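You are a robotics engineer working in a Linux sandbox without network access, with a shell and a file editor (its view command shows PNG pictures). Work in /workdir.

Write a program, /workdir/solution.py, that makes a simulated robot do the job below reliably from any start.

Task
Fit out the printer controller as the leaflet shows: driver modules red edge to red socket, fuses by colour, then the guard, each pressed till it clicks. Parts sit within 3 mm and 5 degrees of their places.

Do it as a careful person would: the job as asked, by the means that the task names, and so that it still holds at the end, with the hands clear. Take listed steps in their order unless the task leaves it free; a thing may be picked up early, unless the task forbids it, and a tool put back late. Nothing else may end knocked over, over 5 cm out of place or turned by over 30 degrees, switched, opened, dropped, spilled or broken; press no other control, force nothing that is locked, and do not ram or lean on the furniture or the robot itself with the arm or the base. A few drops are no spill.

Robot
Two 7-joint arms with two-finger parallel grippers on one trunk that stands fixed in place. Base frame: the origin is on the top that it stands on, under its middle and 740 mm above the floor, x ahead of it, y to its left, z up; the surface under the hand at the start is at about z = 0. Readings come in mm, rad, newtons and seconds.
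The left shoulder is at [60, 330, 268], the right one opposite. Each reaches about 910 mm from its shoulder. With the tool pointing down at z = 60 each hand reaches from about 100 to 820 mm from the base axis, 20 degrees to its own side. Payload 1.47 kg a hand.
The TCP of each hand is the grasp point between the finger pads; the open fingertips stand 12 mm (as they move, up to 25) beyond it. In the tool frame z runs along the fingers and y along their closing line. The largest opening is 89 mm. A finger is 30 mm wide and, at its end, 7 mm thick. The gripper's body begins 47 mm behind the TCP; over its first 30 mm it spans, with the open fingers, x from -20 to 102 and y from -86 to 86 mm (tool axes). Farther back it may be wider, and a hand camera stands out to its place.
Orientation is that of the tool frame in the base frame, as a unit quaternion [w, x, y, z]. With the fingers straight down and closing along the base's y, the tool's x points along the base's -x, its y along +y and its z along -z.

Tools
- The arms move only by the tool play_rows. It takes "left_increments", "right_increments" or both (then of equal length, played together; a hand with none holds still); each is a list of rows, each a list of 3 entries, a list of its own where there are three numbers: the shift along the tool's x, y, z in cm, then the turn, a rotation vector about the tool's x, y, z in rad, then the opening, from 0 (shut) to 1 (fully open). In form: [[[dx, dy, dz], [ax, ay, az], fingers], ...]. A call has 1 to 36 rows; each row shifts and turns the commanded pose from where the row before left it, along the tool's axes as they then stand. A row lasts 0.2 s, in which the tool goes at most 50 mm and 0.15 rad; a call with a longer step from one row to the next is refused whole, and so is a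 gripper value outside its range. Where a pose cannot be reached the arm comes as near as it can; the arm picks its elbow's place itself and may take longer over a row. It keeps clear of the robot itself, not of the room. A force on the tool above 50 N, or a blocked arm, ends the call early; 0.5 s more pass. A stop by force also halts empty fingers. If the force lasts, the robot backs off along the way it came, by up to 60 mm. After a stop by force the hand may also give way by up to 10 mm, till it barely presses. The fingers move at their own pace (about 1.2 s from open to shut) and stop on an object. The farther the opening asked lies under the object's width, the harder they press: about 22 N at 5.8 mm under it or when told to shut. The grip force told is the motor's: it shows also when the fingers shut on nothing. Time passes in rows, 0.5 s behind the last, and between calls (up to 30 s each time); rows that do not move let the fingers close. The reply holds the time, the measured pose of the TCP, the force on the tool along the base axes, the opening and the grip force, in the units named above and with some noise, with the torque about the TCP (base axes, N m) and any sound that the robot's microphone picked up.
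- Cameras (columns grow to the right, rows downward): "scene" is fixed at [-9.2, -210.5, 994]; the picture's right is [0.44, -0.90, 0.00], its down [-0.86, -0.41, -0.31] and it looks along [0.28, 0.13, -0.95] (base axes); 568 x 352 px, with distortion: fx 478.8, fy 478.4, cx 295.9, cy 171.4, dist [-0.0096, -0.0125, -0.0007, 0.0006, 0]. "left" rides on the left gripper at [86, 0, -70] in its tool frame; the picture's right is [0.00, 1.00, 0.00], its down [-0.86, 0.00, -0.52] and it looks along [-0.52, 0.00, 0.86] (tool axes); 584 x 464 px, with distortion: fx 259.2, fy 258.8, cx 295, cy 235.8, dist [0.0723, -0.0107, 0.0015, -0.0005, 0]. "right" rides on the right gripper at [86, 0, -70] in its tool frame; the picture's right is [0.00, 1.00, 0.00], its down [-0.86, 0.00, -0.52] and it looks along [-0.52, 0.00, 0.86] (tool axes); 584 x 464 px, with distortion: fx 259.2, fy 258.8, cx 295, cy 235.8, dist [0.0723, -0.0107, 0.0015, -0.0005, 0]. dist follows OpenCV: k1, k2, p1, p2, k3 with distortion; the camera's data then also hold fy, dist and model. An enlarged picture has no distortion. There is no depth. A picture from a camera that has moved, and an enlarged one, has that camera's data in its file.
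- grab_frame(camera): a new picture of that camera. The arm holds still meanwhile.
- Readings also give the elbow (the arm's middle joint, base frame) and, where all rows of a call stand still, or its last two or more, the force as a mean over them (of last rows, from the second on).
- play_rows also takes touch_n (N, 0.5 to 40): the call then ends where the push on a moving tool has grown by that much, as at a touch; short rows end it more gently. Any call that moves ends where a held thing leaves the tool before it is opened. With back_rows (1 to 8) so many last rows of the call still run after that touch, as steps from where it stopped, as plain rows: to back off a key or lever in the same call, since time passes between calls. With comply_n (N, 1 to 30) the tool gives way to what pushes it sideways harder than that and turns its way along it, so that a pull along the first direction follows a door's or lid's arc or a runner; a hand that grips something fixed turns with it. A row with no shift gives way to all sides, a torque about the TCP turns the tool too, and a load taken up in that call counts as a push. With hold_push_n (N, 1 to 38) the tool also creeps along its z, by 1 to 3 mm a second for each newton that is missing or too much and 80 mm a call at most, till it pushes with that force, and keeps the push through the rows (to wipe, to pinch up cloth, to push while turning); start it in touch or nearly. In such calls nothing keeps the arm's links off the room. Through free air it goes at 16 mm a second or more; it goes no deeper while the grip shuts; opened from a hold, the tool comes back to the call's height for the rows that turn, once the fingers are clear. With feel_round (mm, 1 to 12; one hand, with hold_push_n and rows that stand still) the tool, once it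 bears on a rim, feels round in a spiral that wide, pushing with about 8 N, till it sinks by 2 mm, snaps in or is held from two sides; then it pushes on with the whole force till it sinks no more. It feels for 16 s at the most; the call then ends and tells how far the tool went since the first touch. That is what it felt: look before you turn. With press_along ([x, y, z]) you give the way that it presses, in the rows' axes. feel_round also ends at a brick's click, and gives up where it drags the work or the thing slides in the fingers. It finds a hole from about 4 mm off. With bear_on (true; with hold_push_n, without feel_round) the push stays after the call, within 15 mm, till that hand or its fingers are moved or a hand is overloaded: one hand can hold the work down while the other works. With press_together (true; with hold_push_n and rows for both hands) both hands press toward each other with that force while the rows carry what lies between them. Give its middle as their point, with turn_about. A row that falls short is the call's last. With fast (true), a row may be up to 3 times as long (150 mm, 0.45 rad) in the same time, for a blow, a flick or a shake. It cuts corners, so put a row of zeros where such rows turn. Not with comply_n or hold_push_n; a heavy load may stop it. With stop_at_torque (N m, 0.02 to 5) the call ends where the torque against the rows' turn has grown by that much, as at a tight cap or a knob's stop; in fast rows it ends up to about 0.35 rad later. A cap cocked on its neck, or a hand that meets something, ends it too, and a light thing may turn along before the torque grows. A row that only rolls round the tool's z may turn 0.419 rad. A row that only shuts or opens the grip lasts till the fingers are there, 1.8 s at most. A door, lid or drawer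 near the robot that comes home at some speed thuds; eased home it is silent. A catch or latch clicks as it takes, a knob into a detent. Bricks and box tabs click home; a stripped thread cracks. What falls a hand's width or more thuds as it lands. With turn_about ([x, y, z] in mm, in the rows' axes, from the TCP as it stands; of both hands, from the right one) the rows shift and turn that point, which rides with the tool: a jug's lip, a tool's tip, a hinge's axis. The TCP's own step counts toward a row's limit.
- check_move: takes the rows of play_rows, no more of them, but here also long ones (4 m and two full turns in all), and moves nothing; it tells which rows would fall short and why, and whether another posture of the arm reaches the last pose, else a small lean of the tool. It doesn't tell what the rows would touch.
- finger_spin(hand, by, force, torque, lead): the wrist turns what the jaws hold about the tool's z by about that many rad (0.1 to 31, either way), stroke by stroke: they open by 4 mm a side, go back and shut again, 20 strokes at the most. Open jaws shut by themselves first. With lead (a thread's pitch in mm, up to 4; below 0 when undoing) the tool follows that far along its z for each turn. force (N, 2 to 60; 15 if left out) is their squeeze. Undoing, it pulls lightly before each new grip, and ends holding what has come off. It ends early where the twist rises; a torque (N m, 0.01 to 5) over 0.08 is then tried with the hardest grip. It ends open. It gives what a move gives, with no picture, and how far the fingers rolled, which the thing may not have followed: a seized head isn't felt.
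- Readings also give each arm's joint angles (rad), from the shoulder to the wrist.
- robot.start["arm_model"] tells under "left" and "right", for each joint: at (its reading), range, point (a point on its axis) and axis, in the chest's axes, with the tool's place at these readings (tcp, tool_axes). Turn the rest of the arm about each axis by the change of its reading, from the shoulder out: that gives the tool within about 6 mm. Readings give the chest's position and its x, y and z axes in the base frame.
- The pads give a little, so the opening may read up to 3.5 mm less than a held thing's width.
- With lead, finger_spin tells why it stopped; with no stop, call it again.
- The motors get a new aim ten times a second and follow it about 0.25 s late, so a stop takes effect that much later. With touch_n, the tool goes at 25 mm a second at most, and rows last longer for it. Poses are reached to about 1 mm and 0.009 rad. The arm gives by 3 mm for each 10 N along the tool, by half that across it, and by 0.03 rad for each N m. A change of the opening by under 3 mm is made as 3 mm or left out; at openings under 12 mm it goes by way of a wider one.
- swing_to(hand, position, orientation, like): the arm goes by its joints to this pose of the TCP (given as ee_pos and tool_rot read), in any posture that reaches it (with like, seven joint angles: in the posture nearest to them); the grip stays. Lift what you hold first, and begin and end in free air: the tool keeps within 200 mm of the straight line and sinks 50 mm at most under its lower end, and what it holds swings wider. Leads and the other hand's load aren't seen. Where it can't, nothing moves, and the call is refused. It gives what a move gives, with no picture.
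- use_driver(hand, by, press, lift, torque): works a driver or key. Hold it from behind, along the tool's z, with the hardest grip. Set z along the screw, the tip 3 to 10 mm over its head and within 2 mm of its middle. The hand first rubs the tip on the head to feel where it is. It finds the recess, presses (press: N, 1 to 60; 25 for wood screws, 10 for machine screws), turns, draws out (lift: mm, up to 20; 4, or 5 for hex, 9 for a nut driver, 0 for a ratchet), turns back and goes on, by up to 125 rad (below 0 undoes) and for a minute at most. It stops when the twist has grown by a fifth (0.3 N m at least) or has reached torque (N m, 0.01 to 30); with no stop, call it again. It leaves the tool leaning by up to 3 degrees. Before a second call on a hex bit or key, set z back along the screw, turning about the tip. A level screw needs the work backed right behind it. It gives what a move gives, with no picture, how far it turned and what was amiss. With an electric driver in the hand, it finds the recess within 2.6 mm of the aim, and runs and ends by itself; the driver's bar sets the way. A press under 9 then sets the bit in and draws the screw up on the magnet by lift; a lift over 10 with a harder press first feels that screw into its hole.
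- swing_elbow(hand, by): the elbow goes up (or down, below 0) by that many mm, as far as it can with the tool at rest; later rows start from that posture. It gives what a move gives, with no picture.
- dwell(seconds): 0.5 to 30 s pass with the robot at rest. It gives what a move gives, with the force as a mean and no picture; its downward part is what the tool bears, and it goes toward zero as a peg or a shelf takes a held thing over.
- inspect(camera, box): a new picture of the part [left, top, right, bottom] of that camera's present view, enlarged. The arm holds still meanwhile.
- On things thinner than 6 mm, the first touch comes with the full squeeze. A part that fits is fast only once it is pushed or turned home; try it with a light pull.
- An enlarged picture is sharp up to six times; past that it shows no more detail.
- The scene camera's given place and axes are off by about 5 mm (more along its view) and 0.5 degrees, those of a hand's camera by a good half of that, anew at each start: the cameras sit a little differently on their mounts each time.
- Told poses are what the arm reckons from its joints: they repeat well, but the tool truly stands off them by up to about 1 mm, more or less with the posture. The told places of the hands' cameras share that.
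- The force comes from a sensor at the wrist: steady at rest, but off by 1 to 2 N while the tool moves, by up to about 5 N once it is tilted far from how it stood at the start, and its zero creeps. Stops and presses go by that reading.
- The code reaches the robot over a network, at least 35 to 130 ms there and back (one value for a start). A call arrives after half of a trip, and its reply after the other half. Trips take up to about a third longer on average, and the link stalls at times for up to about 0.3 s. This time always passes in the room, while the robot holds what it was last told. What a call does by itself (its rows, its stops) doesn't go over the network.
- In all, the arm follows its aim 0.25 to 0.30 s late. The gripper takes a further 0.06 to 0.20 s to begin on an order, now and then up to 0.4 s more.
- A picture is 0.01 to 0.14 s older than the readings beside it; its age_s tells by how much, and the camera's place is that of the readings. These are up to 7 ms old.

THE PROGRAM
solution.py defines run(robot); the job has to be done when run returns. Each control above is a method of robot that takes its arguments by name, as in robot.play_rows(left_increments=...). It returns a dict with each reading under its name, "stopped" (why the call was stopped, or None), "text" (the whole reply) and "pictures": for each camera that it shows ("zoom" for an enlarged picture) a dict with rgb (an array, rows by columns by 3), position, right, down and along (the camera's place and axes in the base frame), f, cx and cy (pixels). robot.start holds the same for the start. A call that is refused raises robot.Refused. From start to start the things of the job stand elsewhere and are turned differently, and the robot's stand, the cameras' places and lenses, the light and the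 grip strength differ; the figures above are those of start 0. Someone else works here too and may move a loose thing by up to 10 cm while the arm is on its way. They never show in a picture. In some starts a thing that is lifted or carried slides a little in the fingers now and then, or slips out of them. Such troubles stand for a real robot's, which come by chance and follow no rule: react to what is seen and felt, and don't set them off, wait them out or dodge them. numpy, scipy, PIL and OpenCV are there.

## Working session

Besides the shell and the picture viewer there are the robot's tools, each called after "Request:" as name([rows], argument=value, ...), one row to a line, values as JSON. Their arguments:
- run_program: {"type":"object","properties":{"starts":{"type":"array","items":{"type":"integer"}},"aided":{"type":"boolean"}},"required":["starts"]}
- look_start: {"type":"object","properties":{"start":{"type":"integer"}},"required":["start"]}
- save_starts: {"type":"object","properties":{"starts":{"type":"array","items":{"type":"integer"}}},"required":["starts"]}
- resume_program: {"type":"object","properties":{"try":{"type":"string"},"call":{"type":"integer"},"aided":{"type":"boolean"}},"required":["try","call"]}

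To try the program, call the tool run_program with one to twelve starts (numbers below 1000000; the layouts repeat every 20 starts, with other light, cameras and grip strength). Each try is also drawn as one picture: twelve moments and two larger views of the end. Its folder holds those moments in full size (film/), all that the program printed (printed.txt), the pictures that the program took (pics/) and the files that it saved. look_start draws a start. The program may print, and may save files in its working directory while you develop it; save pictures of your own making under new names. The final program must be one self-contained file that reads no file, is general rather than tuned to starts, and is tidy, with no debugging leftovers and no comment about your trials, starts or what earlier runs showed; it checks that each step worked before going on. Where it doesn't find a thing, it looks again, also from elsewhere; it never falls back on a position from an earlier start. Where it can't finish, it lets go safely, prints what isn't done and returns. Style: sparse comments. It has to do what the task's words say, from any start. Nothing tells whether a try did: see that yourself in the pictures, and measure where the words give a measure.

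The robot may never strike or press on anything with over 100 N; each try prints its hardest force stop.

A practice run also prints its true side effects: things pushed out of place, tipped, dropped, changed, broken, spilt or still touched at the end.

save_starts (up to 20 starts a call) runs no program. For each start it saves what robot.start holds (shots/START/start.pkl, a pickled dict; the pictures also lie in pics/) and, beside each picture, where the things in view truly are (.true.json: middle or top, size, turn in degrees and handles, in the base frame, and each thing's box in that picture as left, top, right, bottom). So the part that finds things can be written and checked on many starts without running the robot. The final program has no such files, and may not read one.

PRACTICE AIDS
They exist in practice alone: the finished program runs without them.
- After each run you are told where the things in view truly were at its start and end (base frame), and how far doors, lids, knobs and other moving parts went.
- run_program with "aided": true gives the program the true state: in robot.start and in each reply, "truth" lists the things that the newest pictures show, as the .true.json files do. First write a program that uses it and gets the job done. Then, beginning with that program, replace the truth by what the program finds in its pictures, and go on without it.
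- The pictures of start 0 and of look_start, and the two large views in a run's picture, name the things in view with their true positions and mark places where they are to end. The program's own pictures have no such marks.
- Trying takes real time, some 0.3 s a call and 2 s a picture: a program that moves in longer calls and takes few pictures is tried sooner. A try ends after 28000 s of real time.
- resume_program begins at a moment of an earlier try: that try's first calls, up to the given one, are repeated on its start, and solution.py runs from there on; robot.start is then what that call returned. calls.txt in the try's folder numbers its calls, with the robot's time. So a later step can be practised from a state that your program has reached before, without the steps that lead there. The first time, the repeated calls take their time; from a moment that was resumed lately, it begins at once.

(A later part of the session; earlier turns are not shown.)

```bash
cd /workdir; ls; ls dev; wc -l dev/p*.py
```

```text
dev
pics
runs
shots
solution.py
start0
v
base.py
build.sh
ctl.pkl
ctl2.pkl
eng0.py
m_board.py
m_ctl.py
m_ctl2.py
m_guard.py
m_parts.py
mont.py
p1_geo.py
p2_models.py
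p3_vis.py
p4_arm.py
parts0.pkl
rect.py
show.py
t1.py
t_common.py
t_dims.py
t_scene.py
x1.py
x2.py
x3.py
x4.py
x_common.py
  131 dev/p1_geo.py
  226 dev/p2_models.py
  261 dev/p3_vis.py
  109 dev/p4_arm.py
  727 total
```

```bash
cd /workdir/dev; cat p1_geo.py; cat p2_models.py
```

```text
"""Fits out the printer controller: four driver modules, two fuses, then the guard.

Lengths are in mm. Poses are 4x4 matrices. Things are modelled as sets of boxes; they are found
by colour, measured by fitting the models' edges to enlarged pictures, and turned upright by
setting them down and gripping them anew.
"""
import copy
import itertools

import cv2
import numpy as np
from scipy.optimize import least_squares
from scipy.spatial.transform import Rotation

X, Y, Z = EYE = np.eye(3)
rad, norm, inv = np.radians, np.linalg.norm, np.linalg.inv
rng = np.random.default_rng(0)


# ---------------------------------------------------------------- geometry

def turn(vector):
    return Rotation.from_rotvec(vector).as_matrix()


def turn_vector(R):
    return Rotation.from_matrix(R).as_rotvec()


def unit(v):
    return v / (norm(v, axis=-1, keepdims=True) + 1e-12)


def angle(a, b):
    return np.degrees(np.arccos(np.clip(np.sum(unit(a) * unit(b), -1), -1, 1)))


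def pose(R=EYE, t=(0, 0, 0)):
    R, t = np.asarray(R, float), np.asarray(t, float)
    T = np.zeros(np.broadcast_shapes(R.shape[:-2], t.shape[:-1]) + (4, 4))
    T[..., :3, :3], T[..., :3, 3], T[..., 3, 3] = R, t, 1
    return T


def shift(t):
    return pose(EYE, t)


def apply(T, points):
    return np.asarray(points, float) @ T[:3, :3].T + T[:3, 3]


def nudge(T, step, about):
    """T shifted by step[:3] and turned by step[3:] round its own point `about`."""
    R = turn(step[..., 3:]) @ T[..., :3, :3]
    return pose(R, T[..., :3, 3] + (T[..., :3, :3] - R) @ about + step[..., :3])


def apart(A, B, about=(0, 0, 0)):
    return (norm(apply(A, about) - apply(B, about)),
            np.degrees(norm(turn_vector(A[:3, :3].T @ B[:3, :3]))))


def align(a, b):
    """The least turn that takes direction a to b."""
    return turn(unit(np.cross(a, b)) * rad(angle(a, b)))


def sphere(n):
    k = np.arange(n) + 0.5
    z, a = 1 - 2 * k / n, k * np.pi * (3 - 5 ** 0.5)
    return np.stack([np.sqrt(1 - z * z) * np.cos(a), np.sqrt(1 - z * z) * np.sin(a), z], 1)


def grid(*axes):
    return np.stack(np.meshgrid(*axes, indexing="ij"), -1).reshape(-1, len(axes)).astype(float)


def ray_hits(origins, ways, boxes):
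    """How far each ray runs to each box (centre, half size); inf where it misses."""
    near, far = -np.inf, np.inf
    for k in range(3):
        rate = 1 / np.where(np.abs(ways[:, k]) < 1e-9, 1e-9, ways[:, k])[:, None]
        middle = (boxes[:, k] - origins[:, k, None]) * rate
        reach = boxes[:, 3 + k] * np.abs(rate)
        near, far = np.maximum(near, middle - reach), np.minimum(far, middle + reach)
    return np.where((near <= far) & (far > 0), near, np.inf)


def first_hit(origins, ways, shapes):
    """How far each ray runs to the nearest of the shapes (pose, boxes)."""
    runs = np.full(len(ways), np.inf)
    for T, boxes in shapes:
        runs = np.minimum(runs, ray_hits(apply(inv(T), origins), ways @ T[:3, :3], boxes).min(1))
    return runs


def clearance(poses, boxes, obstacles, cap=3.0):
    """How far the boxes, at each of the poses, stay from each obstacle (pose, boxes), up to cap."""
    least = np.full((len(poses), len(obstacles)), cap)
    for column, (T, fixed) in enumerate(obstacles):
        for first in range(0, len(poses), 1500):
            local = inv(T) @ poses[first:first + 1500]
            own = local[:, :3, :3].transpose(0, 2, 1)
            between = (boxes[:, :3] @ own + local[:, None, :3, 3])[:, :, None] - fixed[:, :3]
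            gap = (np.abs(between) - (boxes[:, 3:] @ np.abs(own))[:, :, None] - fixed[:, 3:]).max(-1)
            n, k, m = np.nonzero(gap < cap)
            crossed = unit(np.cross(own[n][:, :, None], EYE) + 1e-6).reshape(-1, 9, 3)
            axes = np.concatenate([own[n], crossed], 1)
            more = (np.abs(axes @ between[n, k, m, :, None]) - np.abs(axes) @ fixed[m, 3:, None]
                    - np.abs(axes @ local[n, :3, :3]) @ boxes[k, 3:, None])
            np.minimum.at(least[:, column], first + n, np.maximum(gap[n, k, m], more.max((1, 2))))
    return least


def corners(boxes):
    return boxes[:, None, :3] + boxes[:, None, 3:] * grid(*[(-1, 1)] * 3)


def grown(boxes, by):
    return boxes + np.repeat([0, by], 3)


def lowest(T, boxes):
    return apply(T, corners(boxes))[..., 2].min()


def raised(T, by):
    return shift(Z * by) @ T


# ---------------------------------------------------------------- models

PAINTS = ["blue", "gold", "red", "black", "grey", "pins", "green", "orange", "wood", "paper",
          "not green", "not wood", "not paper"]
DIRECTIONS = sphere(500)


class Model:
    """Boxes, with sample points along their edges and painted points on their faces."""

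    def __init__(self, name, spacing, centre=(0, 0, 0)):
        self.name, self.colour, self.spacing = name, name.split()[0], spacing
        self.centre = np.array(centre, float)
        self.boxes, self.edges = np.zeros((0, 6)), np.zeros((0, 13))
        self.painted, self.marks, self.faces = np.zeros((0, 7)), np.zeros((0, 4)), None
        self.holds, self.rests, self.prongs = [], [], 0

    @property
    def solid(self):
        return self.painted[:, :6] if len(self.painted) else self.boxes

    def line(self, middle, along, half, n1=Z, n2=Z, rounding=0.0):
        n = max(1, round(2 * half / self.spacing))
        half = max(half - 0.3 - rounding, 0.01)
        rows = [[*(middle + along * half * ((2 * k + 1) / n - 1)), *along, *n1, *n2, rounding]
                for k in range(n)]
        self.edges = np.vstack([self.edges, rows])

    def box(self, centre, size, paint=None, rounding=0.0, edges="all"):
        centre, half = np.array(centre, float), np.array(size) / 2
        self.boxes = np.vstack([self.boxes, [*centre, *half]])
        if paint:
            self.paint(centre, size, paint)
        for a, i, j in itertools.product(range(3), (-1, 1), (-1, 1)):
            n1, n2 = EYE[a - 1] * i, EYE[a - 2] * j
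            if edges == "all" or edges == "upper" and min(n1[2], n2[2]) >= 0 or edges == "upright" and a == 2:
                self.line(centre + (n1 + n2) * half, EYE[a], half[a], n1, n2, rounding)

    def paint(self, centre, size, paint):
        self.painted = np.vstack([self.painted, [*centre, *np.array(size) / 2, PAINTS.index(paint)]])

    def outline(self, centre, width, length, corner=0):
        for side in (-1, 1):
            self.line(np.array(centre) + Y * side * length / 2, X, width / 2 - corner)
            self.line(np.array(centre) + X * side * width / 2, Y, length / 2 - corner)

    def mark(self, points, paint):
        self.marks = np.vstack([self.marks, np.c_[points, np.full(len(points), PAINTS.index(paint))]])

    def hold(self, axis, centre, size, keep_off=None):
        """A box that the pads may pinch along an axis, and a wider one that they must then miss."""
        self.holds.append((axis, np.array(centre, float), np.array(size, float), keep_off))

    def seen_from(self, ways):
        """For each viewing direction the painted points in sight: x, y, z, paint (-1 pads)."""
        if len(self.marks):
            return np.broadcast_to(self.marks.astype(np.float32), (len(ways),) + self.marks.shape)
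        if self.faces is None:
            reach = norm(corners(self.solid) - self.centre, axis=2).max()
            sheet = grid(*[np.linspace(-reach, reach, 34)] * 2, [-60])
            seen = []
            for way in DIRECTIONS:
                origins = self.centre + sheet @ align(Z, way).T
                runs = ray_hits(origins, np.tile(way, (len(sheet), 1)), self.painted)
                hit = np.isfinite(runs.min(1))
                seen.append(np.c_[origins[hit] + runs.min(1)[hit, None] * way,
                                  self.painted[runs.argmin(1)[hit], 6]])
            self.faces = np.full((len(seen), max(map(len, seen)), 4), -1, np.float32)
            for face, points in zip(self.faces, seen):
                face[:len(points)] = points
        return self.faces[(ways @ DIRECTIONS.T).argmax(1)]

    def contour(self, eye):
        """The edge points that are in sight from `eye`, and their directions."""
        at, along, n1, n2 = (self.edges[:, k:k + 3] for k in (0, 3, 6, 9))
        ray = unit(eye - at)
        f1, f2 = (ray * n1).sum(1), (ray * n2).sum(1)
        out = unit(np.cross(along, ray))
        out *= np.sign((out * (n1 + n2)).sum(1))[:, None]
        out = np.where(((f1 > 0) & (f2 > 0))[:, None], unit(n1 + n2), out)
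        ok = np.maximum(f1, f2) > 0.1
        ok[ok] = np.isinf(ray_hits((at + 0.06 * (n1 + n2))[ok], ray[ok], self.boxes)).all(1)
        return (at + self.edges[:, 12:] * (out - n1 - n2))[ok], along[ok]


class Thing:
    def __init__(self, model, T):
        self.model, self.pose = model, T

    @property
    def centre(self):
        return apply(self.pose, self.model.centre)

    @property
    def shape(self):
        return self.pose, self.model.solid


def make_module(colour):
    """Origin between the headers' undersides; the red edge lies at -x."""
    m = Model(colour + " module", 1.2, (0, 0, 10.6))
    m.box((0, 0, 3.3), (15.3, 20.4, 1.6), "grey", 0.1)
    for side, paint in ((-1, "red"), (1, "black")):
        m.box((6.55 * side, 0, 1.25), (2.2, 20.2, 2.5), paint, 0.1)
        m.box((7 * side, 0, 4.7), (1.3, 20.2, 1.2), paint, 0.1)
        m.paint((6.35 * side, 0, -3), (0.7, 18.5, 6), "pins")
        for k in range(8):
            m.box((6.35 * side, 2.54 * (k - 3.5), -3), (0.7, 0.7, 6), edges="upright")
    m.box((0, 0, 5.55), (12, 15, 2.9), rounding=0.1)
    for k in range(6):
        m.box((0, 2.77 * (k - 2.5), 12), (12, 1.15, 10), rounding=0.1)
    m.paint((0, 0, 10.55), (12, 15, 12.9), colour)
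    for axis in (0, 1):
        m.hold(axis, (0, 0, 10.55), (12, 15, 12.9), np.array([[0, 0, -0.35, 7.65, 10.2, 5.65]]))
        m.hold(axis, (0, 0, 2.5), (15.3, 20.4, 4))
    m.rests = [[turn(rad(way)) for way in ways] for ways in (
        [0 * X], [97 * Y, -97 * Y, 102 * X, -102 * X], [180 * X])]
    m.prongs = 6
    return m


def make_fuse(colour):
    """Origin under the body, between the blades."""
    m = Model(colour + " fuse", 0.8, (0, 0, 6.3))
    m.box((0, 0, 5.3), (18.7, 3.9, 10.6), colour, 0.4)
    m.box((0, 0, 11.55), (19.3, 5.35, 1.9), colour, 0.4)
    for side in (-1, 1):
        m.box((4.65 * side, 0, -3.25), (5.2, 0.65, 6.5), "grey", 0.1)
    m.hold(0, (0, 0, 6.3), (19.2, 4.2, 12.5))
    m.hold(1, (0, 0, 6.3), (19, 5.2, 12.5))
    m.hold(2, (0, 0, 3), (14.5, 0.65, 19))
    m.rests = [[], [turn(rad(86) * X), turn(rad(-86) * X)]]
    m.prongs = 6.5
    return m


SOCKETS = [(x, 22, 8.8) for x in (-48, -16, 16, 48)]
HOLDERS = [(-52, -24, 8.7), (-16, -24, 8.7)]
POSTS = grid((-83, 83), (-44, 44))
STANDS = [(-30, 55, 8.4), (30, 55, 8.4)]
GUARD_SEAT = (0, 0, 30)


def make_controller():
    """Origin on top of the circuit board, in its middle."""
    m = Model("controller", 2.0)
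    m.box((0, 0, -0.8), (150, 84, 1.6), edges="upper")
    m.box((0, 0, -24), (200, 110, 32), edges=None)
    for x, y, z in SOCKETS:
        for side in (-1, 1):
            m.box((x + 6.35 * side, y, z / 2), (4, 22.6, z), rounding=0.2, edges="upper")
            for k in range(8):
                m.outline((x + 6.35 * side, y + 2.54 * (k - 3.5), z + 0.02), 1.39, 1.39)
        m.box((x, 38.5, 4), (12, 5, 8), edges=None)
        m.mark(grid([x - 6.35], y + np.linspace(-9, 9, 10), [z]), "red")
    for (x, y, z), colour in zip(HOLDERS, ("red", "blue")):
        m.box((x, y, z / 2), (23.9, 8.8, z), rounding=0.5, edges="upper")
        m.box((x, -35, -0.05), (24.2, 8.2, 0.2), edges=None)
        for side in (-1, 1):
            m.outline((x + 4.65 * side, y, z + 0.02), 5.9, 1.8)
        m.mark(grid(x + np.array([-10, -9, 9, 10]), (-37, -35, -33), [0]), colour)
    m.box((21, -19, 0.85), (13.8, 13.8, 1.7), edges=None)
    m.box((59.4, -19, 6), (11, 24, 12), edges=None)
    m.box((43, -18, 5), (8, 20, 10), edges=None)
    for x, y in POSTS:
        m.box((x, y, 15.5), (9, 9, 47), edges=None)
        m.mark(grid([x], [y], np.linspace(0, 30, 8)), "orange")
    m.mark(grid(np.linspace(-70, 70, 15), (-8, -2, 4), [0]), "green")
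    m.mark(grid((-71, 71), np.linspace(-30, 30, 7), [0]), "green")
    m.mark(grid((-80, 80), np.linspace(-30, 30, 7), [0]), "not green")
    m.mark(grid(np.linspace(-60, 60, 9), (-47, 47), [0]), "not green")
    return m


def make_board():
    """The board that the parts come on. Origin on its top, in the middle."""
    m = Model("board", 2.0)
    m.box((0, 0, -4.5), (130, 150, 9), rounding=0.5, edges="upper")
    for x, y in grid((-30, 30), (-35, 15)):
        m.box((x, y, 5.2), (10.2, 24, 10.4), rounding=0.5, edges="upper")
        m.mark(grid([x], y + np.linspace(-8, 8, 5), [9]), "not wood")
    for x, y, z in STANDS:
        for side in (-1, 1):
            m.box((x, y + 3.4 * side, z / 2), (22, 5, z), rounding=0.4, edges="upper")
        m.mark(grid(x + np.linspace(-8, 8, 5), (y - 3, y + 3), [7]), "not wood")
    m.mark(grid((-60, -48, -10, 0, 10, 48, 60), np.linspace(-70, 70, 9), [0]), "wood")
    m.mark(grid((-77, -70, 70, 77), np.linspace(-70, 70, 7), [0]), "not wood")
    m.mark(grid(np.linspace(-60, 60, 7), (-87, -80, 80, 87), [0]), "not wood")
    return m


def make_leaflet():
    """Origin in the middle of the lower edge; y runs up the sheet."""
    m = Model("leaflet", 4.0)
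    m.outline((0, 148.5, 0.02), 420, 297)
    m.box((0, 148.5, -45), (420, 297, 90), edges=None)
    m.mark(grid(np.linspace(-205, 205, 18), (3, 14, 130, 150, 290), [0]), "paper")
    m.mark(grid((-207, -196, 196, 207), np.linspace(10, 280, 12), [0]), "paper")
    m.mark(grid(np.linspace(-205, 205, 18), (-18, -7), [0]), "not paper")
    m.mark(grid((-228, -217, 217, 228), np.linspace(10, 280, 12), [0]), "not paper")
    return m


def make_guard():
    """Origin in the middle of the clear plate's underside."""
    m = Model("orange guard", 1.5, (0, 0, 13))
    m.box((0, 0, 12), (48, 13, 20), rounding=2, edges="upper")
    m.edges = m.edges[m.edges[:, 2] > 5]
    m.paint((0, 0, 13), (48, 13, 18), "orange")
    m.outline((0, 0, 4), 182, 104, corner=7)
    for (x, y), a in itertools.product(POSTS, np.arange(16) * np.pi / 8):
        m.line(np.array([x + 3 * np.cos(a), y + 3 * np.sin(a), 4]), turn(Z * a) @ Y, 0.1)
    m.hold(1, (0, 0, 13), (44, 13, 18), PLATE)
    m.rests, m.prongs = [[EYE]], 9
    return m


PLATE = np.array([[0, 0, 2, 91, 52, 2.0]])
TABLE = np.eye(4), np.array([[300, 0, -50, 1500, 1500, 50.0]])
CONTROLLER, BOARD, LEAFLET, GUARD = make_controller(), make_board(), make_leaflet(), make_guard()
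LYING = {CONTROLLER: shift(Z * 40), LEAFLET: pose(turn(X * rad(63.2))), BOARD: shift(Z * 8.9)}
BLUE_MODULE, GOLD_MODULE = make_module("blue"), make_module("gold")
RED_FUSE, BLUE_FUSE = make_fuse("red"), make_fuse("blue")
STEPS = list(zip([BLUE_MODULE] * 3 + [GOLD_MODULE, RED_FUSE, BLUE_FUSE, GUARD], SOCKETS + HOLDERS + [GUARD_SEAT]))
```

```bash
cd /workdir/dev; cat p3_vis.py
```

```text
# ---------------------------------------------------------------- vision

def ramp(value, low, high):
    return np.clip((value - low) / (high - low), 0, 1)


def colours(rgb):
    """How much each pixel looks like each colour, from 0 to 1. The table counts as neutral grey."""
    r, g, b = cv2.split(cv2.GaussianBlur(rgb, (0, 0), 1.0))

    def over(p, q):
        return (p - q) / (p + q + 10)

    warm, yellow = over(r, g), over(g, b)
    low, high = np.minimum(np.minimum(r, g), b), np.maximum(np.maximum(r, g), b)
    return {"blue": ramp(over(b, r), 0.1, 0.22) * ramp(over(b, g), 0.04, 0.12),
            "gold": ramp(yellow, 0.3, 0.42) * ramp(warm, 0.35, 0.27) * ramp(warm, -0.03, 0.04),
            "red": ramp(warm, 0.18, 0.3) * ramp(yellow - 0.15 * warm, 0.16, 0.06),
            "green": ramp(over(g, np.maximum(r, b)), 0.06, 0.16),
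            "orange": ramp(warm, 0.24, 0.32) * ramp(yellow, 0.08, 0.18),
            "wood": ramp(over(r, b), 0.12, 0.2) * ramp(yellow, 0.42, 0.34) * ramp(warm, 0.28, 0.22),
            "plain": ramp(over(high, low), 0.27, 0.17),
            "paper": ramp(over(r, b), 0.025, 0.05) * ramp(over(high, low), 0.18, 0.13) * ramp(low, 45, 65),
            "light": high / np.median(high)}


def balance(view):
    """Gains that make the table, the largest plain surface, neutral."""
    plain = view.rgb[(view.colour["plain"] > 0.9) & (view.colour["light"] > 0.6)]
    tint = np.median(plain / plain.mean(1, keepdims=True), 0)
    return 1 / tint


class View:
    """An enlarged picture, its camera's pose, and the shapes that stand in the way of sight."""

    def __init__(self, picture, camera, gains, screens):
        self.pose, self.f, self.middle = camera, picture["f"], np.array([picture["cx"], picture["cy"]])
        self.rgb = (picture["rgb"] * gains).astype(np.float32)
        self.size = np.array(self.rgb.shape[1::-1])
        self.soft = cv2.GaussianBlur(np.sqrt(self.rgb / 255), (0, 0), 0.8)
        self.colour = colours(self.rgb)
        self.screens, self.maps, self.depth = list(screens), None, None

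    @property
    def eye(self):
        return self.pose[:3, 3]

    def past(self, shapes):
        """The same view with more in the way."""
        view = copy.copy(self)
        view.screens, view.maps = self.screens + list(shapes), None
        return view

    def project(self, points):
        q = (points - self.eye) @ self.pose[:3, :3]
        return q[..., :2] / np.maximum(q[..., 2:], 1) * self.f + self.middle

    def ray(self, pixels):
        flat = (np.asarray(pixels, float) - self.middle) / self.f
        return unit(np.concatenate([flat, np.ones_like(flat[..., :1])], -1) @ self.pose[:3, :3].T)

    def inside(self, pixels, margin=0):
        return ((pixels >= margin) & (pixels <= self.size - 1 - margin)).all(-1)

    def clear(self, points):
        ways = unit(self.eye - points)
        return first_hit(points, ways, self.screens) > norm(points - self.eye, axis=1)

    def paint_maps(self, depth):
        """Per paint, the evidence of each pixel; none where something nearer than `depth` hides it."""
        if self.maps is None:
            c, scale, self.depth = self.colour, self.f / depth, depth
            dark = ramp(c["light"], 0.75, 0.5)
            maps = {k: 2 * c[k] - 1 for k in ("blue", "gold", "red", "green", "orange", "wood", "paper")}
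            maps.update({"not " + k: -c[k] for k in ("green", "wood", "paper")})
            maps["black"] = c["plain"] * (0.3 + 1.2 * dark) - 0.8
            maps["grey"] = c["plain"] * (1.1 - 0.3 * dark) - 0.8
            maps["pins"] = np.minimum(1, 3.5 * cv2.GaussianBlur(c["gold"], (0, 0), 0.8 * scale)) - 0.5
            pixels = grid(np.arange(3, self.size[1], 6), np.arange(3, self.size[0], 6))[:, ::-1]
            free = self.clear(self.eye + self.ray(pixels) * depth).reshape(-1, len(range(3, self.size[0], 6)))
            free = cv2.resize(free.astype(np.float32), tuple(self.size))
            stack = [cv2.GaussianBlur(maps[k], (0, 0), max(0.7, 0.3 * scale)) * free for k in PAINTS]
            self.maps = np.pad(np.stack(stack), ((0, 1), (1, 1), (1, 1)))
        return self.maps

    def fresh(self, colour, known):
        """The map of a colour without what the known shapes cover."""
        left = self.colour[colour].copy()
        for T, boxes in known:
            for outline in self.project(apply(T, corners(boxes))):
                cv2.fillConvexPoly(left, cv2.convexHull(np.clip(outline, -9000, 9000).astype(np.int32)), 0)
        return left

    def blobs(self, colour, known, ground):
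        """Patches of a colour that the known shapes do not explain: their areas and places."""
        mask = cv2.morphologyEx((self.fresh(colour, known) > 0.5).astype(np.uint8), cv2.MORPH_CLOSE, np.ones((3, 3)))
        _, _, stats, middles = cv2.connectedComponentsWithStats(mask)
        rays = self.ray(middles[1:])
        runs = first_hit(np.tile(self.eye, (len(rays), 1)), rays, ground) - 10
        areas = stats[1:, cv2.CC_STAT_AREA] * (runs / self.f) ** 2
        return [(area, self.eye + ray * run) for area, ray, run in zip(areas, rays, runs) if 8 < area < 2500]


def spot(views, colour, near, known):
    """The point round `near` where all the views see most of a colour, and how much."""
    steps = grid(*[np.arange(-18, 19, 2)] * 3)
    votes = np.exp(-(steps ** 2).sum(1) / 900)
    for view in views:
        blurred = cv2.GaussianBlur(view.fresh(colour, known), (0, 0), 3.5 * view.f / norm(near - view.eye))
        votes = votes * cv2.remap(blurred, view.project(near + steps)[None].astype(np.float32), None, 1)[0]
    return near + steps[votes.argmax()], votes.max() ** (1 / len(views))


def paint_score(model, poses, views):
    total = np.zeros(len(poses))
    for view in views:
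        local = (inv(view.pose) @ poses).astype(np.float32)
        centres = local[:, :3, :3] @ model.centre + local[:, :3, 3]
        maps = view.paint_maps(np.median(norm(centres, axis=1)))
        area = np.ones(len(poses)) if len(model.marks) else (view.depth / norm(centres, axis=1)) ** 2
        ways = np.einsum("nji,nj->ni", local[:, :3, :3], unit(centres))
        for k in range(0, len(poses), 500):
            part, seen = local[k:k + 500], model.seen_from(ways[k:k + 500])
            q = seen[..., :3] @ part[:, :3, :3].transpose(0, 2, 1) + part[:, None, :3, 3]
            at = np.clip(q[..., :2] / np.maximum(q[..., 2:], 1) * view.f + view.middle + 1.5, 0, view.size + 1)
            at = at.astype(int)
            total[k:k + 500] += area[k:k + 500] * maps[seen[..., 3].astype(int), at[..., 1], at[..., 0]].sum(1)
    return total


def climb(model, T, views, spread, rounds=7, count=120):
    """The pose near T whose paints agree best with the pictures. Rows of `spread` are search steps."""
    for k in range(rounds):
        steps = rng.normal(size=(count, len(spread))) @ spread * 0.72 ** k
        steps[0] = 0
        scores = paint_score(model, nudge(T, steps, model.centre), views)
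        T = nudge(T, steps[np.argsort(-scores)[:count // 12]].mean(0), model.centre)
    return T, paint_score(model, T[None], views)[0]


def edge_matches(model, T, view, reach):
    """Model edge points, the picture's edges within `reach` mm of them, and how many were sought."""
    points, along = model.contour(apply(inv(T), view.eye))
    world = apply(T, points)
    scale = view.f / norm(apply(T, model.centre) - view.eye)
    span = max(2, round(reach * scale))
    at = view.project(world)
    way = view.project(world + along @ T[:3, :3].T) - at
    ok = view.inside(at, span + 3) & (norm(way, axis=1) > 0.3 * scale) & view.clear(world)
    points, at, way = points[ok], at[ok], unit(way[ok])
    normal = way[:, ::-1] * (-1, 1)
    if not len(at):
        return points, at, normal, 0
    steps = np.arange(-span - 2, span + 3)
    profile = 0
    for slide in (-0.25 * scale, 0, 0.25 * scale):
        where = (at[:, None] + steps[:, None] * normal[:, None] + slide * way[:, None]).astype(np.float32)
        profile = profile + cv2.remap(view.soft, where, None, cv2.INTER_LINEAR) / 3
    slope = norm(profile[:, 2:] - profile[:, :-2], axis=2) / 2
    peak = (slope[:, 1:-1] >= slope[:, 2:]) & (slope[:, 1:-1] > slope[:, :-2])
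    best = (np.minimum(slope[:, 1:-1], 0.05) * peak * np.exp(-1.5 * (steps[2:-2] / span) ** 2)).argmax(1)
    rows = np.arange(len(best))
    before, top, after = (slope[rows, best + k] for k in range(3))
    offset = steps[2:-2][best] + 0.5 * (before - after) / np.minimum(before - 2 * top + after, -1e-6)
    ok = (top > 0.012) & peak[rows, best]
    return points[ok], (at + offset[:, None] * normal)[ok], normal[ok], len(at)


def fit_edges(model, T, views, reaches=(1.2, 0.8, 0.6, 0.4, 0.3), free=np.eye(6), firmness=1e-3):
    """T refined on the pictures' edges, and the share of the model's edges that they bear out."""
    start = T
    for reach in reaches:
        matches = [edge_matches(model, T, view, reach) for view in views]
        for _ in range(3):
            rows, misses, pixel = [], [], []
            for view, (points, at, normal, _) in zip(views, matches):
                world = apply(T, points)
                across = unit(np.cross(view.ray(at), view.ray(at + normal[:, ::-1] * (1, -1))))
                rows.append(np.c_[across, np.cross(world - apply(T, model.centre), across)] @ free.T)
                misses.append(((view.eye - world) * across).sum(1))
                pixel.append(norm(world - view.eye, axis=1) / view.f)
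            rows, misses, pixel = map(np.concatenate, (rows, misses, pixel))
            weights = 1 / (1 + (3 * misses / reach) ** 2) ** 2
            drift = np.r_[apply(T, model.centre) - apply(start, model.centre),
                          turn_vector(T[:3, :3] @ start[:3, :3].T)]
            prior = free * (firmness * np.array([1, 1, 1, 100, 100, 100]))
            step = np.linalg.solve((rows.T * weights) @ rows + prior @ free.T,
                                   (rows.T * weights) @ misses - prior @ drift)
            T = nudge(T, step @ free, model.centre)
    sought = sum(match[3] for match in matches)
    return T, (np.abs(misses) < 0.06 + 0.7 * pixel).sum() / max(sought, 60)


HALF_TURN = pose(turn(Z * np.pi))
ATTITUDES = np.array([turn(Z * a) @ align(up, Z) for up in sphere(150) for a in rad(np.arange(0, 360, 15))])


def search_steps(model, T, view, size):
    depth = unit(apply(T, model.centre) - view.eye)
    return np.vstack([np.diag([1.3, 1.3, 1.3, 0.12, 0.12, 0.12]), [*(5 * depth), 0, 0, 0]]) * size


def settle(model, T, views, size=1.0):
    """A part's pose near T: the pose, its share of edges and its paint score."""
    T = climb(model, T, views, search_steps(model, T, views[0], size))[0]
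    T, share = fit_edges(model, T, views)
    both = np.stack([T, T @ HALF_TURN])
    scores = paint_score(model, both, views)
    return both[scores.argmax()], share, scores.max() / len(views)


def distinct(poses, scores, count, gap):
    """The best poses that lie more than that many mm or degrees apart."""
    chosen = []
    for k in np.argsort(-scores)[:400]:
        if len(chosen) < count and all(max(apart(poses[k], other)) > gap for other in chosen):
            chosen.append(poses[k])
    return chosen


def find_part(model, near, views):
    """As settle, for a part in any attitude whose coloured body is seen at `near`."""
    poses = pose(ATTITUDES, near - ATTITUDES @ model.centre)
    chosen = distinct(poses, paint_score(model, poses, views), 12, 28)
    rough = [climb(model, T, views, search_steps(model, T, views[0], 1.2), 5, 96) for T in chosen]
    rough.sort(key=lambda found: -found[1])
    return max((settle(model, T, views, 0.6) for T, _ in rough[:5]), key=merit)


def merit(found):
    return found[1] * max(found[2], 0) ** 0.5


def refit(model, T, views, spread, enough=0.85, tries=8, **options):
    """fit_edges from T and, while that falls short, from poses round it."""
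    best = T, -1
    for k in range(tries):
        start = nudge(T, rng.normal(size=len(spread)) @ spread * min(k, 1), model.centre)
        best = max(best, fit_edges(model, start, views, **options), key=lambda fit: fit[1])
        if best[1] >= enough:
            break
    return best


LEVEL = np.eye(6)[[0, 1, 5]]


def locate(model, views):
    """Where a big thing lies on the table: its pose and its share of edges."""
    turns = turn(np.outer(rad(np.arange(0, 360, 12)), Z))
    poses = pose(turns[:, None], grid(np.arange(120, 620, 18), np.arange(-480, 360, 18), [0])).reshape(-1, 4, 4)
    poses = poses @ LYING[model]
    spread = LEVEL * (9, 9, 0, 0, 0, 0.09)
    rough = [climb(model, T, views, spread, 8) for T in distinct(poses, paint_score(model, poses, views), 8, 30)]
    rough.sort(key=lambda found: -found[1])
    fits = [(*refit(model, T, views, spread / 6, 0.7, reaches=(5, 3, 2, 1.5, 1), free=LEVEL), score)
            for T, score in rough[:3]]
    return max(fits, key=merit)[:2]
```

```bash
cd /workdir/dev; cat p4_arm.py; cat x_common.py; cat t_common.py; cat t_scene.py; cat build.sh; cat show.py
```

```text
# ---------------------------------------------------------------- arms

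DOWN = np.diag([-1.0, 1, -1])
LENS, SIGHT = np.array([86.0, 0, -70]), unit(np.array([-0.518, 0, 0.8555]))
MOUNT = pose(np.c_[Y, np.cross(SIGHT, Y), SIGHT], LENS)
WIDEST = 88.9


def fingertip(width):
    """How far the fingertips stand beyond the TCP."""
    return (55 ** 2 - (width / 2 - 9) ** 2) ** 0.5 - 30


def finger_boxes(width):
    tip = fingertip(width)
    return np.array([box for side in (-1, 1) for box in (
        [0, side * (width / 2 + 3.5), tip - 19, 15, 3.5, 19],
        [0, side * (width / 2 + 11), tip - 27, 9, 4.5, 20])])


def tool(yaw, pitch=0.0):
    return turn(Z * rad(yaw)) @ DOWN @ turn(Y * rad(pitch))


class Arm:
    def __init__(self, robot, side):
        self.robot, self.side = robot, side
        self.mount, self.gains, self.opening = MOUNT, 1.0, WIDEST
        self.read(robot.start)
        self.aim = self.pose

    def read(self, reply):
        self.reply, self.stopped = reply, reply.get("stopped")
        value = {key[len(self.side) + 1:]: reply[key] for key in reply if key.startswith(self.side + "_")}
        self.pose = pose(Rotation.from_quat(np.roll(value["tool_rot"], -1)).as_matrix(), value["ee_pos"])
        self.width, self.force = value["width"], np.array(value["wrist_force"])
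        self.squeeze, self.joints = value["grip_force"], value["joint angles"]

    def rows(self, goals, step, swing):
        rows, T = [], self.aim
        for goal in goals:
            way, spin = goal[:3, 3] - T[:3, 3], turn_vector(T[:3, :3].T @ goal[:3, :3])
            n = int(max(norm(way) / step, norm(spin) / swing)) + 1
            for k in range(n):
                R = T[:3, :3] @ turn(spin * k / n)
                rows.append([(way @ R / n / 10).tolist(), (spin / n).tolist(), self.opening / WIDEST])
            T = goal
        return rows

    def still(self, count):
        return [[[0, 0, 0], [0, 0, 0], self.opening / WIDEST]] * count

    def play(self, rows, **options):
        for k in range(0, len(rows), 36):
            self.read(self.robot.play_rows(**{self.side + "_increments": rows[k:k + 36]}, **options))
            if self.stopped:
                break
        return not self.stopped

    def move(self, *goals, step=40, swing=0.14, **options):
        start = self.aim
        self.play(self.rows(goals, step, swing) + self.still(2), **options)
        self.aim = goals[-1]
        if self.stopped:
            way = unit(goals[-1][:3, 3] - start[:3, 3])
            self.aim = shift(way * (way @ (self.pose - self.aim)[:3, 3])) @ self.aim
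        off, turned = apart(self.aim, self.pose)
        if (off > 1.8 or turned > 0.9) and (self.stopped or norm(self.force) < 2):
            self.aim = self.pose
        return not self.stopped

    def jaws(self, opening):
        self.opening = float(np.clip(opening, 0, WIDEST))
        return self.play(self.still(4))

    def reaches(self, *goals):
        reply = self.robot.check_move(**{self.side + "_increments": self.rows(goals, 400, 0.8)})
        return not reply.get(self.side + " hand would fall short")

    def zoom(self, point, span, screens=()):
        """An enlarged picture that spans about that many mm round the point."""
        eye = self.pose @ self.mount
        q = apply(inv(eye), point)
        size = np.array([584, 464])
        half = np.clip(span / 2 / q[2] * 259 / 232, 1 / 6, 0.84) * size / 2
        flat = q[:2] / q[2]
        middle = np.clip(flat * (1 + 0.07 * min(flat @ flat, 1.5)) * 259 + size / 2, half, size - half)
        box = np.r_[middle - half, middle + half].round().astype(int).tolist()
        picture = self.robot.inspect(camera=self.side, box=box)["pictures"]["zoom"]
        return View(picture, eye, self.gains, screens)


def calibrate(tools, sightings):
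    """The camera's mount and the controller's pose, from its poses as seen from several tool poses."""
    points = grid((-60, 60), (-30, 30), (0, 9))
    first = tools[0] @ MOUNT @ sightings[0]

    def unpack(x):
        return MOUNT @ pose(turn(x[3:6] / 100), x[:3]), nudge(first, x[6:] / (1, 1, 1, 100, 100, 100), 0 * Z)

    def misses(x):
        mount, T = unpack(x)
        gaps = [apply(at @ mount @ seen, points) - apply(T, points) for at, seen in zip(tools, sightings)]
        return np.r_[np.ravel(gaps) / 0.5, x[:3] / 3, x[3:6] / 1.2, (T - LYING[CONTROLLER])[2, 3] / 0.3]

    fit = least_squares(misses, np.zeros(12), loss="soft_l1")
    return *unpack(fit.x), np.sqrt(np.mean(fit.fun[:-7] ** 2)) / 2



import pickle
_n=[0]
def keep(name,obj):
    pickle.dump(obj,open(f'{_n[0]:03d}_{name}.pkl','wb')); _n[0]+=1
class Spy:
    def __init__(s,robot): s.r=robot; s.start=robot.start; s.Refused=robot.Refused; s.truth={}; s.last=robot.start; s.n=0
    def __getattr__(s,k):
        def f(**a):
            r=getattr(s.r,k)(**a); s.n+=1
            if k in('inspect','grab_frame'): keep('zoom',dict(s.last,**r)); s.truth=r.get('truth')
            elif k!='check_move': s.last=r
            return r
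        return f
def log(a,tag=''):
    r=a.reply
    extra={k:v for k,v in r.items() if not k.startswith(('left','right','chest','truth','text','pictures','time','stopped','arm_model'))}
    print(f"[{a.robot.n}] {tag} t={r['time']:.1f} p={a.pose[:3,3].round(2)} w={a.width} g={a.squeeze} F={a.force} M={r[a.side+'_wrist_torque']} stop={a.stopped} {extra or ''}")
def show(T): return f"{T[:3,3].round(2)} r{np.degrees(turn_vector(T[:3,:3])).round(2)}"
def look_pose(point,R,d): return pose(R,np.array(point,float)-R@(LENS+SIGHT*d))
def up(T,d): return shift([0,0,d])@T
def cal(L,C,ctl,yaws):
    tools,seen=[],[]
    for yaw,pitch,d in yaws:
        P=look_pose(C[:3,3],tool(yaw,pitch),d)
        if not L.reaches(P): print('no',yaw); continue
        L.move(P); v=L.zoom(C[:3,3],150)
        T=climb(ctl,C,[v],np.diag([2,2,0,0,0,.02]))[0]
        T,s=refit(ctl,T,[v],np.diag([1,1,.5,0,0,.01]),reaches=(1.5,1,.7,.5,.5),firmness=.3); print(' cal',show(T),round(s,2))
        if s>.75: tools.append(L.pose); seen.append(inv(v.pose)@T)
    L.mount,C,e=calibrate(tools,seen); print('mount',show(inv(MOUNT)@L.mount),'C',show(C),e)
    return C
np.set_printoptions(suppress=True)
import sys,glob,pickle,time,os
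sys.path.insert(0,'/workdir/dev')
for _p in sorted(glob.glob('/workdir/dev/p[0-9]_*.py')): exec(compile(open(_p).read(),_p,'exec'))
from show import grid as mosaic, load
def L(s,name,k=0):
    f=sorted(glob.glob(f'/workdir/runs/00[56]_start{s}/*_{name}.pkl'))
    f=[x for x in f if not '005_start30' in x][k]
    r=pickle.load(open(f,'rb')); return r,list(r['pictures'].values())[0]
def start_of(s): return pickle.load(open(sorted(glob.glob(f'/workdir/runs/00[56]_start{s}/start.pkl'))[-1],'rb'))
def overlay(v,items,up=1,crop=None):
    im=cv2.resize((255*(np.clip(v.rgb,0,255)/255.)**0.7).astype(np.uint8),None,fx=up,fy=up,interpolation=cv2.INTER_CUBIC)
    for m,T in items:
        P=apply(T,m.contour(apply(inv(T),v.eye))[0]); P=P[v.clear(P)]
        for x,y in (v.project(P)+.5)*up-.5:
            if abs(x)<5000 and abs(y)<5000: cv2.circle(im,(int(round(x)),int(round(y))),1,(0,255,255),-1)
    if crop: 
        h,w=im.shape[:2]; im=im[int(h*crop):int(h*(1-crop)),int(w*crop):int(w*(1-crop))]
    return np.ascontiguousarray(im)
exec(open('/workdir/dev/x_common.py').read())
def toolpose(r,side='left'): return pose(Rotation.from_quat(np.roll(r[side+'_tool_rot'],-1)).as_matrix(),r[side+'_ee_pos'])
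def mkview(r,p=None,side='left',mount=MOUNT,gains=1.0):
    p=p or list(r['pictures'].values())[0]; T=toolpose(r,side)
    return View(p,T@mount,gains,[(T,finger_boxes(r[side+'_width']))])
M0=MOUNT@pose(turn(rad([0.01,-0.21,0.14])),[-0.37,1.86,1.86])
from t_common import *
out={};ims=[]
def yaw(T): return np.degrees(np.arctan2(T[1,0],T[0,0]))
for s in range(21,40):
    t0=time.time()
    R=[L(s,'sur',k)[0] for k in (0,1)]
    g=balance(mkview(R[1])); V=[mkview(r,gains=g) for r in R]
    tr={t['name']:t for r in R+[L(s,'scene')[0],L(s,'leaf')[0]] for t in r['truth']}
    found={};line=''
    for m,n in ((CONTROLLER,'printer controller'),(LEAFLET,'controller leaflet'),(BOARD,'module board')):
        T,sh=locate(m,[v.past([(t,k.solid) for k,t in found.items()]) for v in V]); found[m]=T
        c=apply(T,[0,96.5/np.cos(rad(63.2)),0]) if m is LEAFLET else T[:3,3]
        line+=f" {m.name} {(c-tr[n]['centre'])[:2].round(0)} {(yaw(T)-tr[n]['yaw']+180)%360-180:.1f} {sh:.2f}"
    tools,seen=[],[]
    for r in (R[0],L(s,'ctl',0)[0],L(s,'ctl',1)[0]):
        v=mkview(r,gains=g); T=climb(CONTROLLER,found[CONTROLLER],[v],np.diag([2,2,0,0,0,.02]))[0]
        T,sh=refit(CONTROLLER,T,[v],np.diag([1,1,.5,0,0,.01]),reaches=(1.5,1,.7,.5,.5),firmness=.3); line+=f' {sh:.2f}'
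        if sh>.7: tools.append(toolpose(r)); seen.append(inv(v.pose)@T)
    mount,C,e=calibrate(tools,seen)
    print(s,line,(C[:3,3]-tr['printer controller']['centre']).round(1),f'{e:.2f} {time.time()-t0:.0f}s',flush=True)
    B=refit(BOARD,found[BOARD],[mkview(r,gains=g,mount=mount) for r in R],LEVEL*(1,1,0,0,0,.01),reaches=(3,2,1.5,1),free=LEVEL)[0]
    out[s]=dict(g=g,mount=mount,C=C,B=B,Lf=found[LEAFLET])
    if s%3==0: ims.append(overlay(V[0],list(found.items())))
pickle.dump(out,open('scene.pkl','wb')); mosaic(ims,'/workdir/v/a.png',3)
#!/bin/bash
# build.sh [extra files] -> /workdir/solution.py
cd /workdir/dev; cat p[0-9]_*.py "$@" > ../solution.py
import sys,glob,pickle,numpy as np
from PIL import Image,ImageDraw
def load(run,i):
    f=glob.glob(f'/workdir/runs/{run}*/{int(i):03d}_*.pkl')[0]; r=pickle.load(open(f,'rb'))
    p=list(r['pictures'].values())[0]; return r,p
def grid(ims,out,cols=3,scale=1,labels=None):
    ims=[Image.fromarray(i) if not isinstance(i,Image.Image) else i for i in ims]
    if scale!=1: ims=[i.resize((int(i.width*scale),int(i.height*scale)),Image.LANCZOS) for i in ims]
    w=max(i.width for i in ims);h=max(i.height for i in ims)
    W=Image.new('RGB',(w*min(cols,len(ims)),h*((len(ims)+cols-1)//cols)))
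    for j,i in enumerate(ims):
        W.paste(i,(w*(j%cols),h*(j//cols)))
        if labels: ImageDraw.Draw(W).text((w*(j%cols)+3,h*(j//cols)+3),str(labels[j]),fill=(255,255,0))
    W.save(out)
if __name__=='__main__':
    grid([load(sys.argv[1],i)[1]['rgb'] for i in sys.argv[3:]],'/workdir/v/a.png',int(sys.argv[2]),labels=sys.argv[3:])
```

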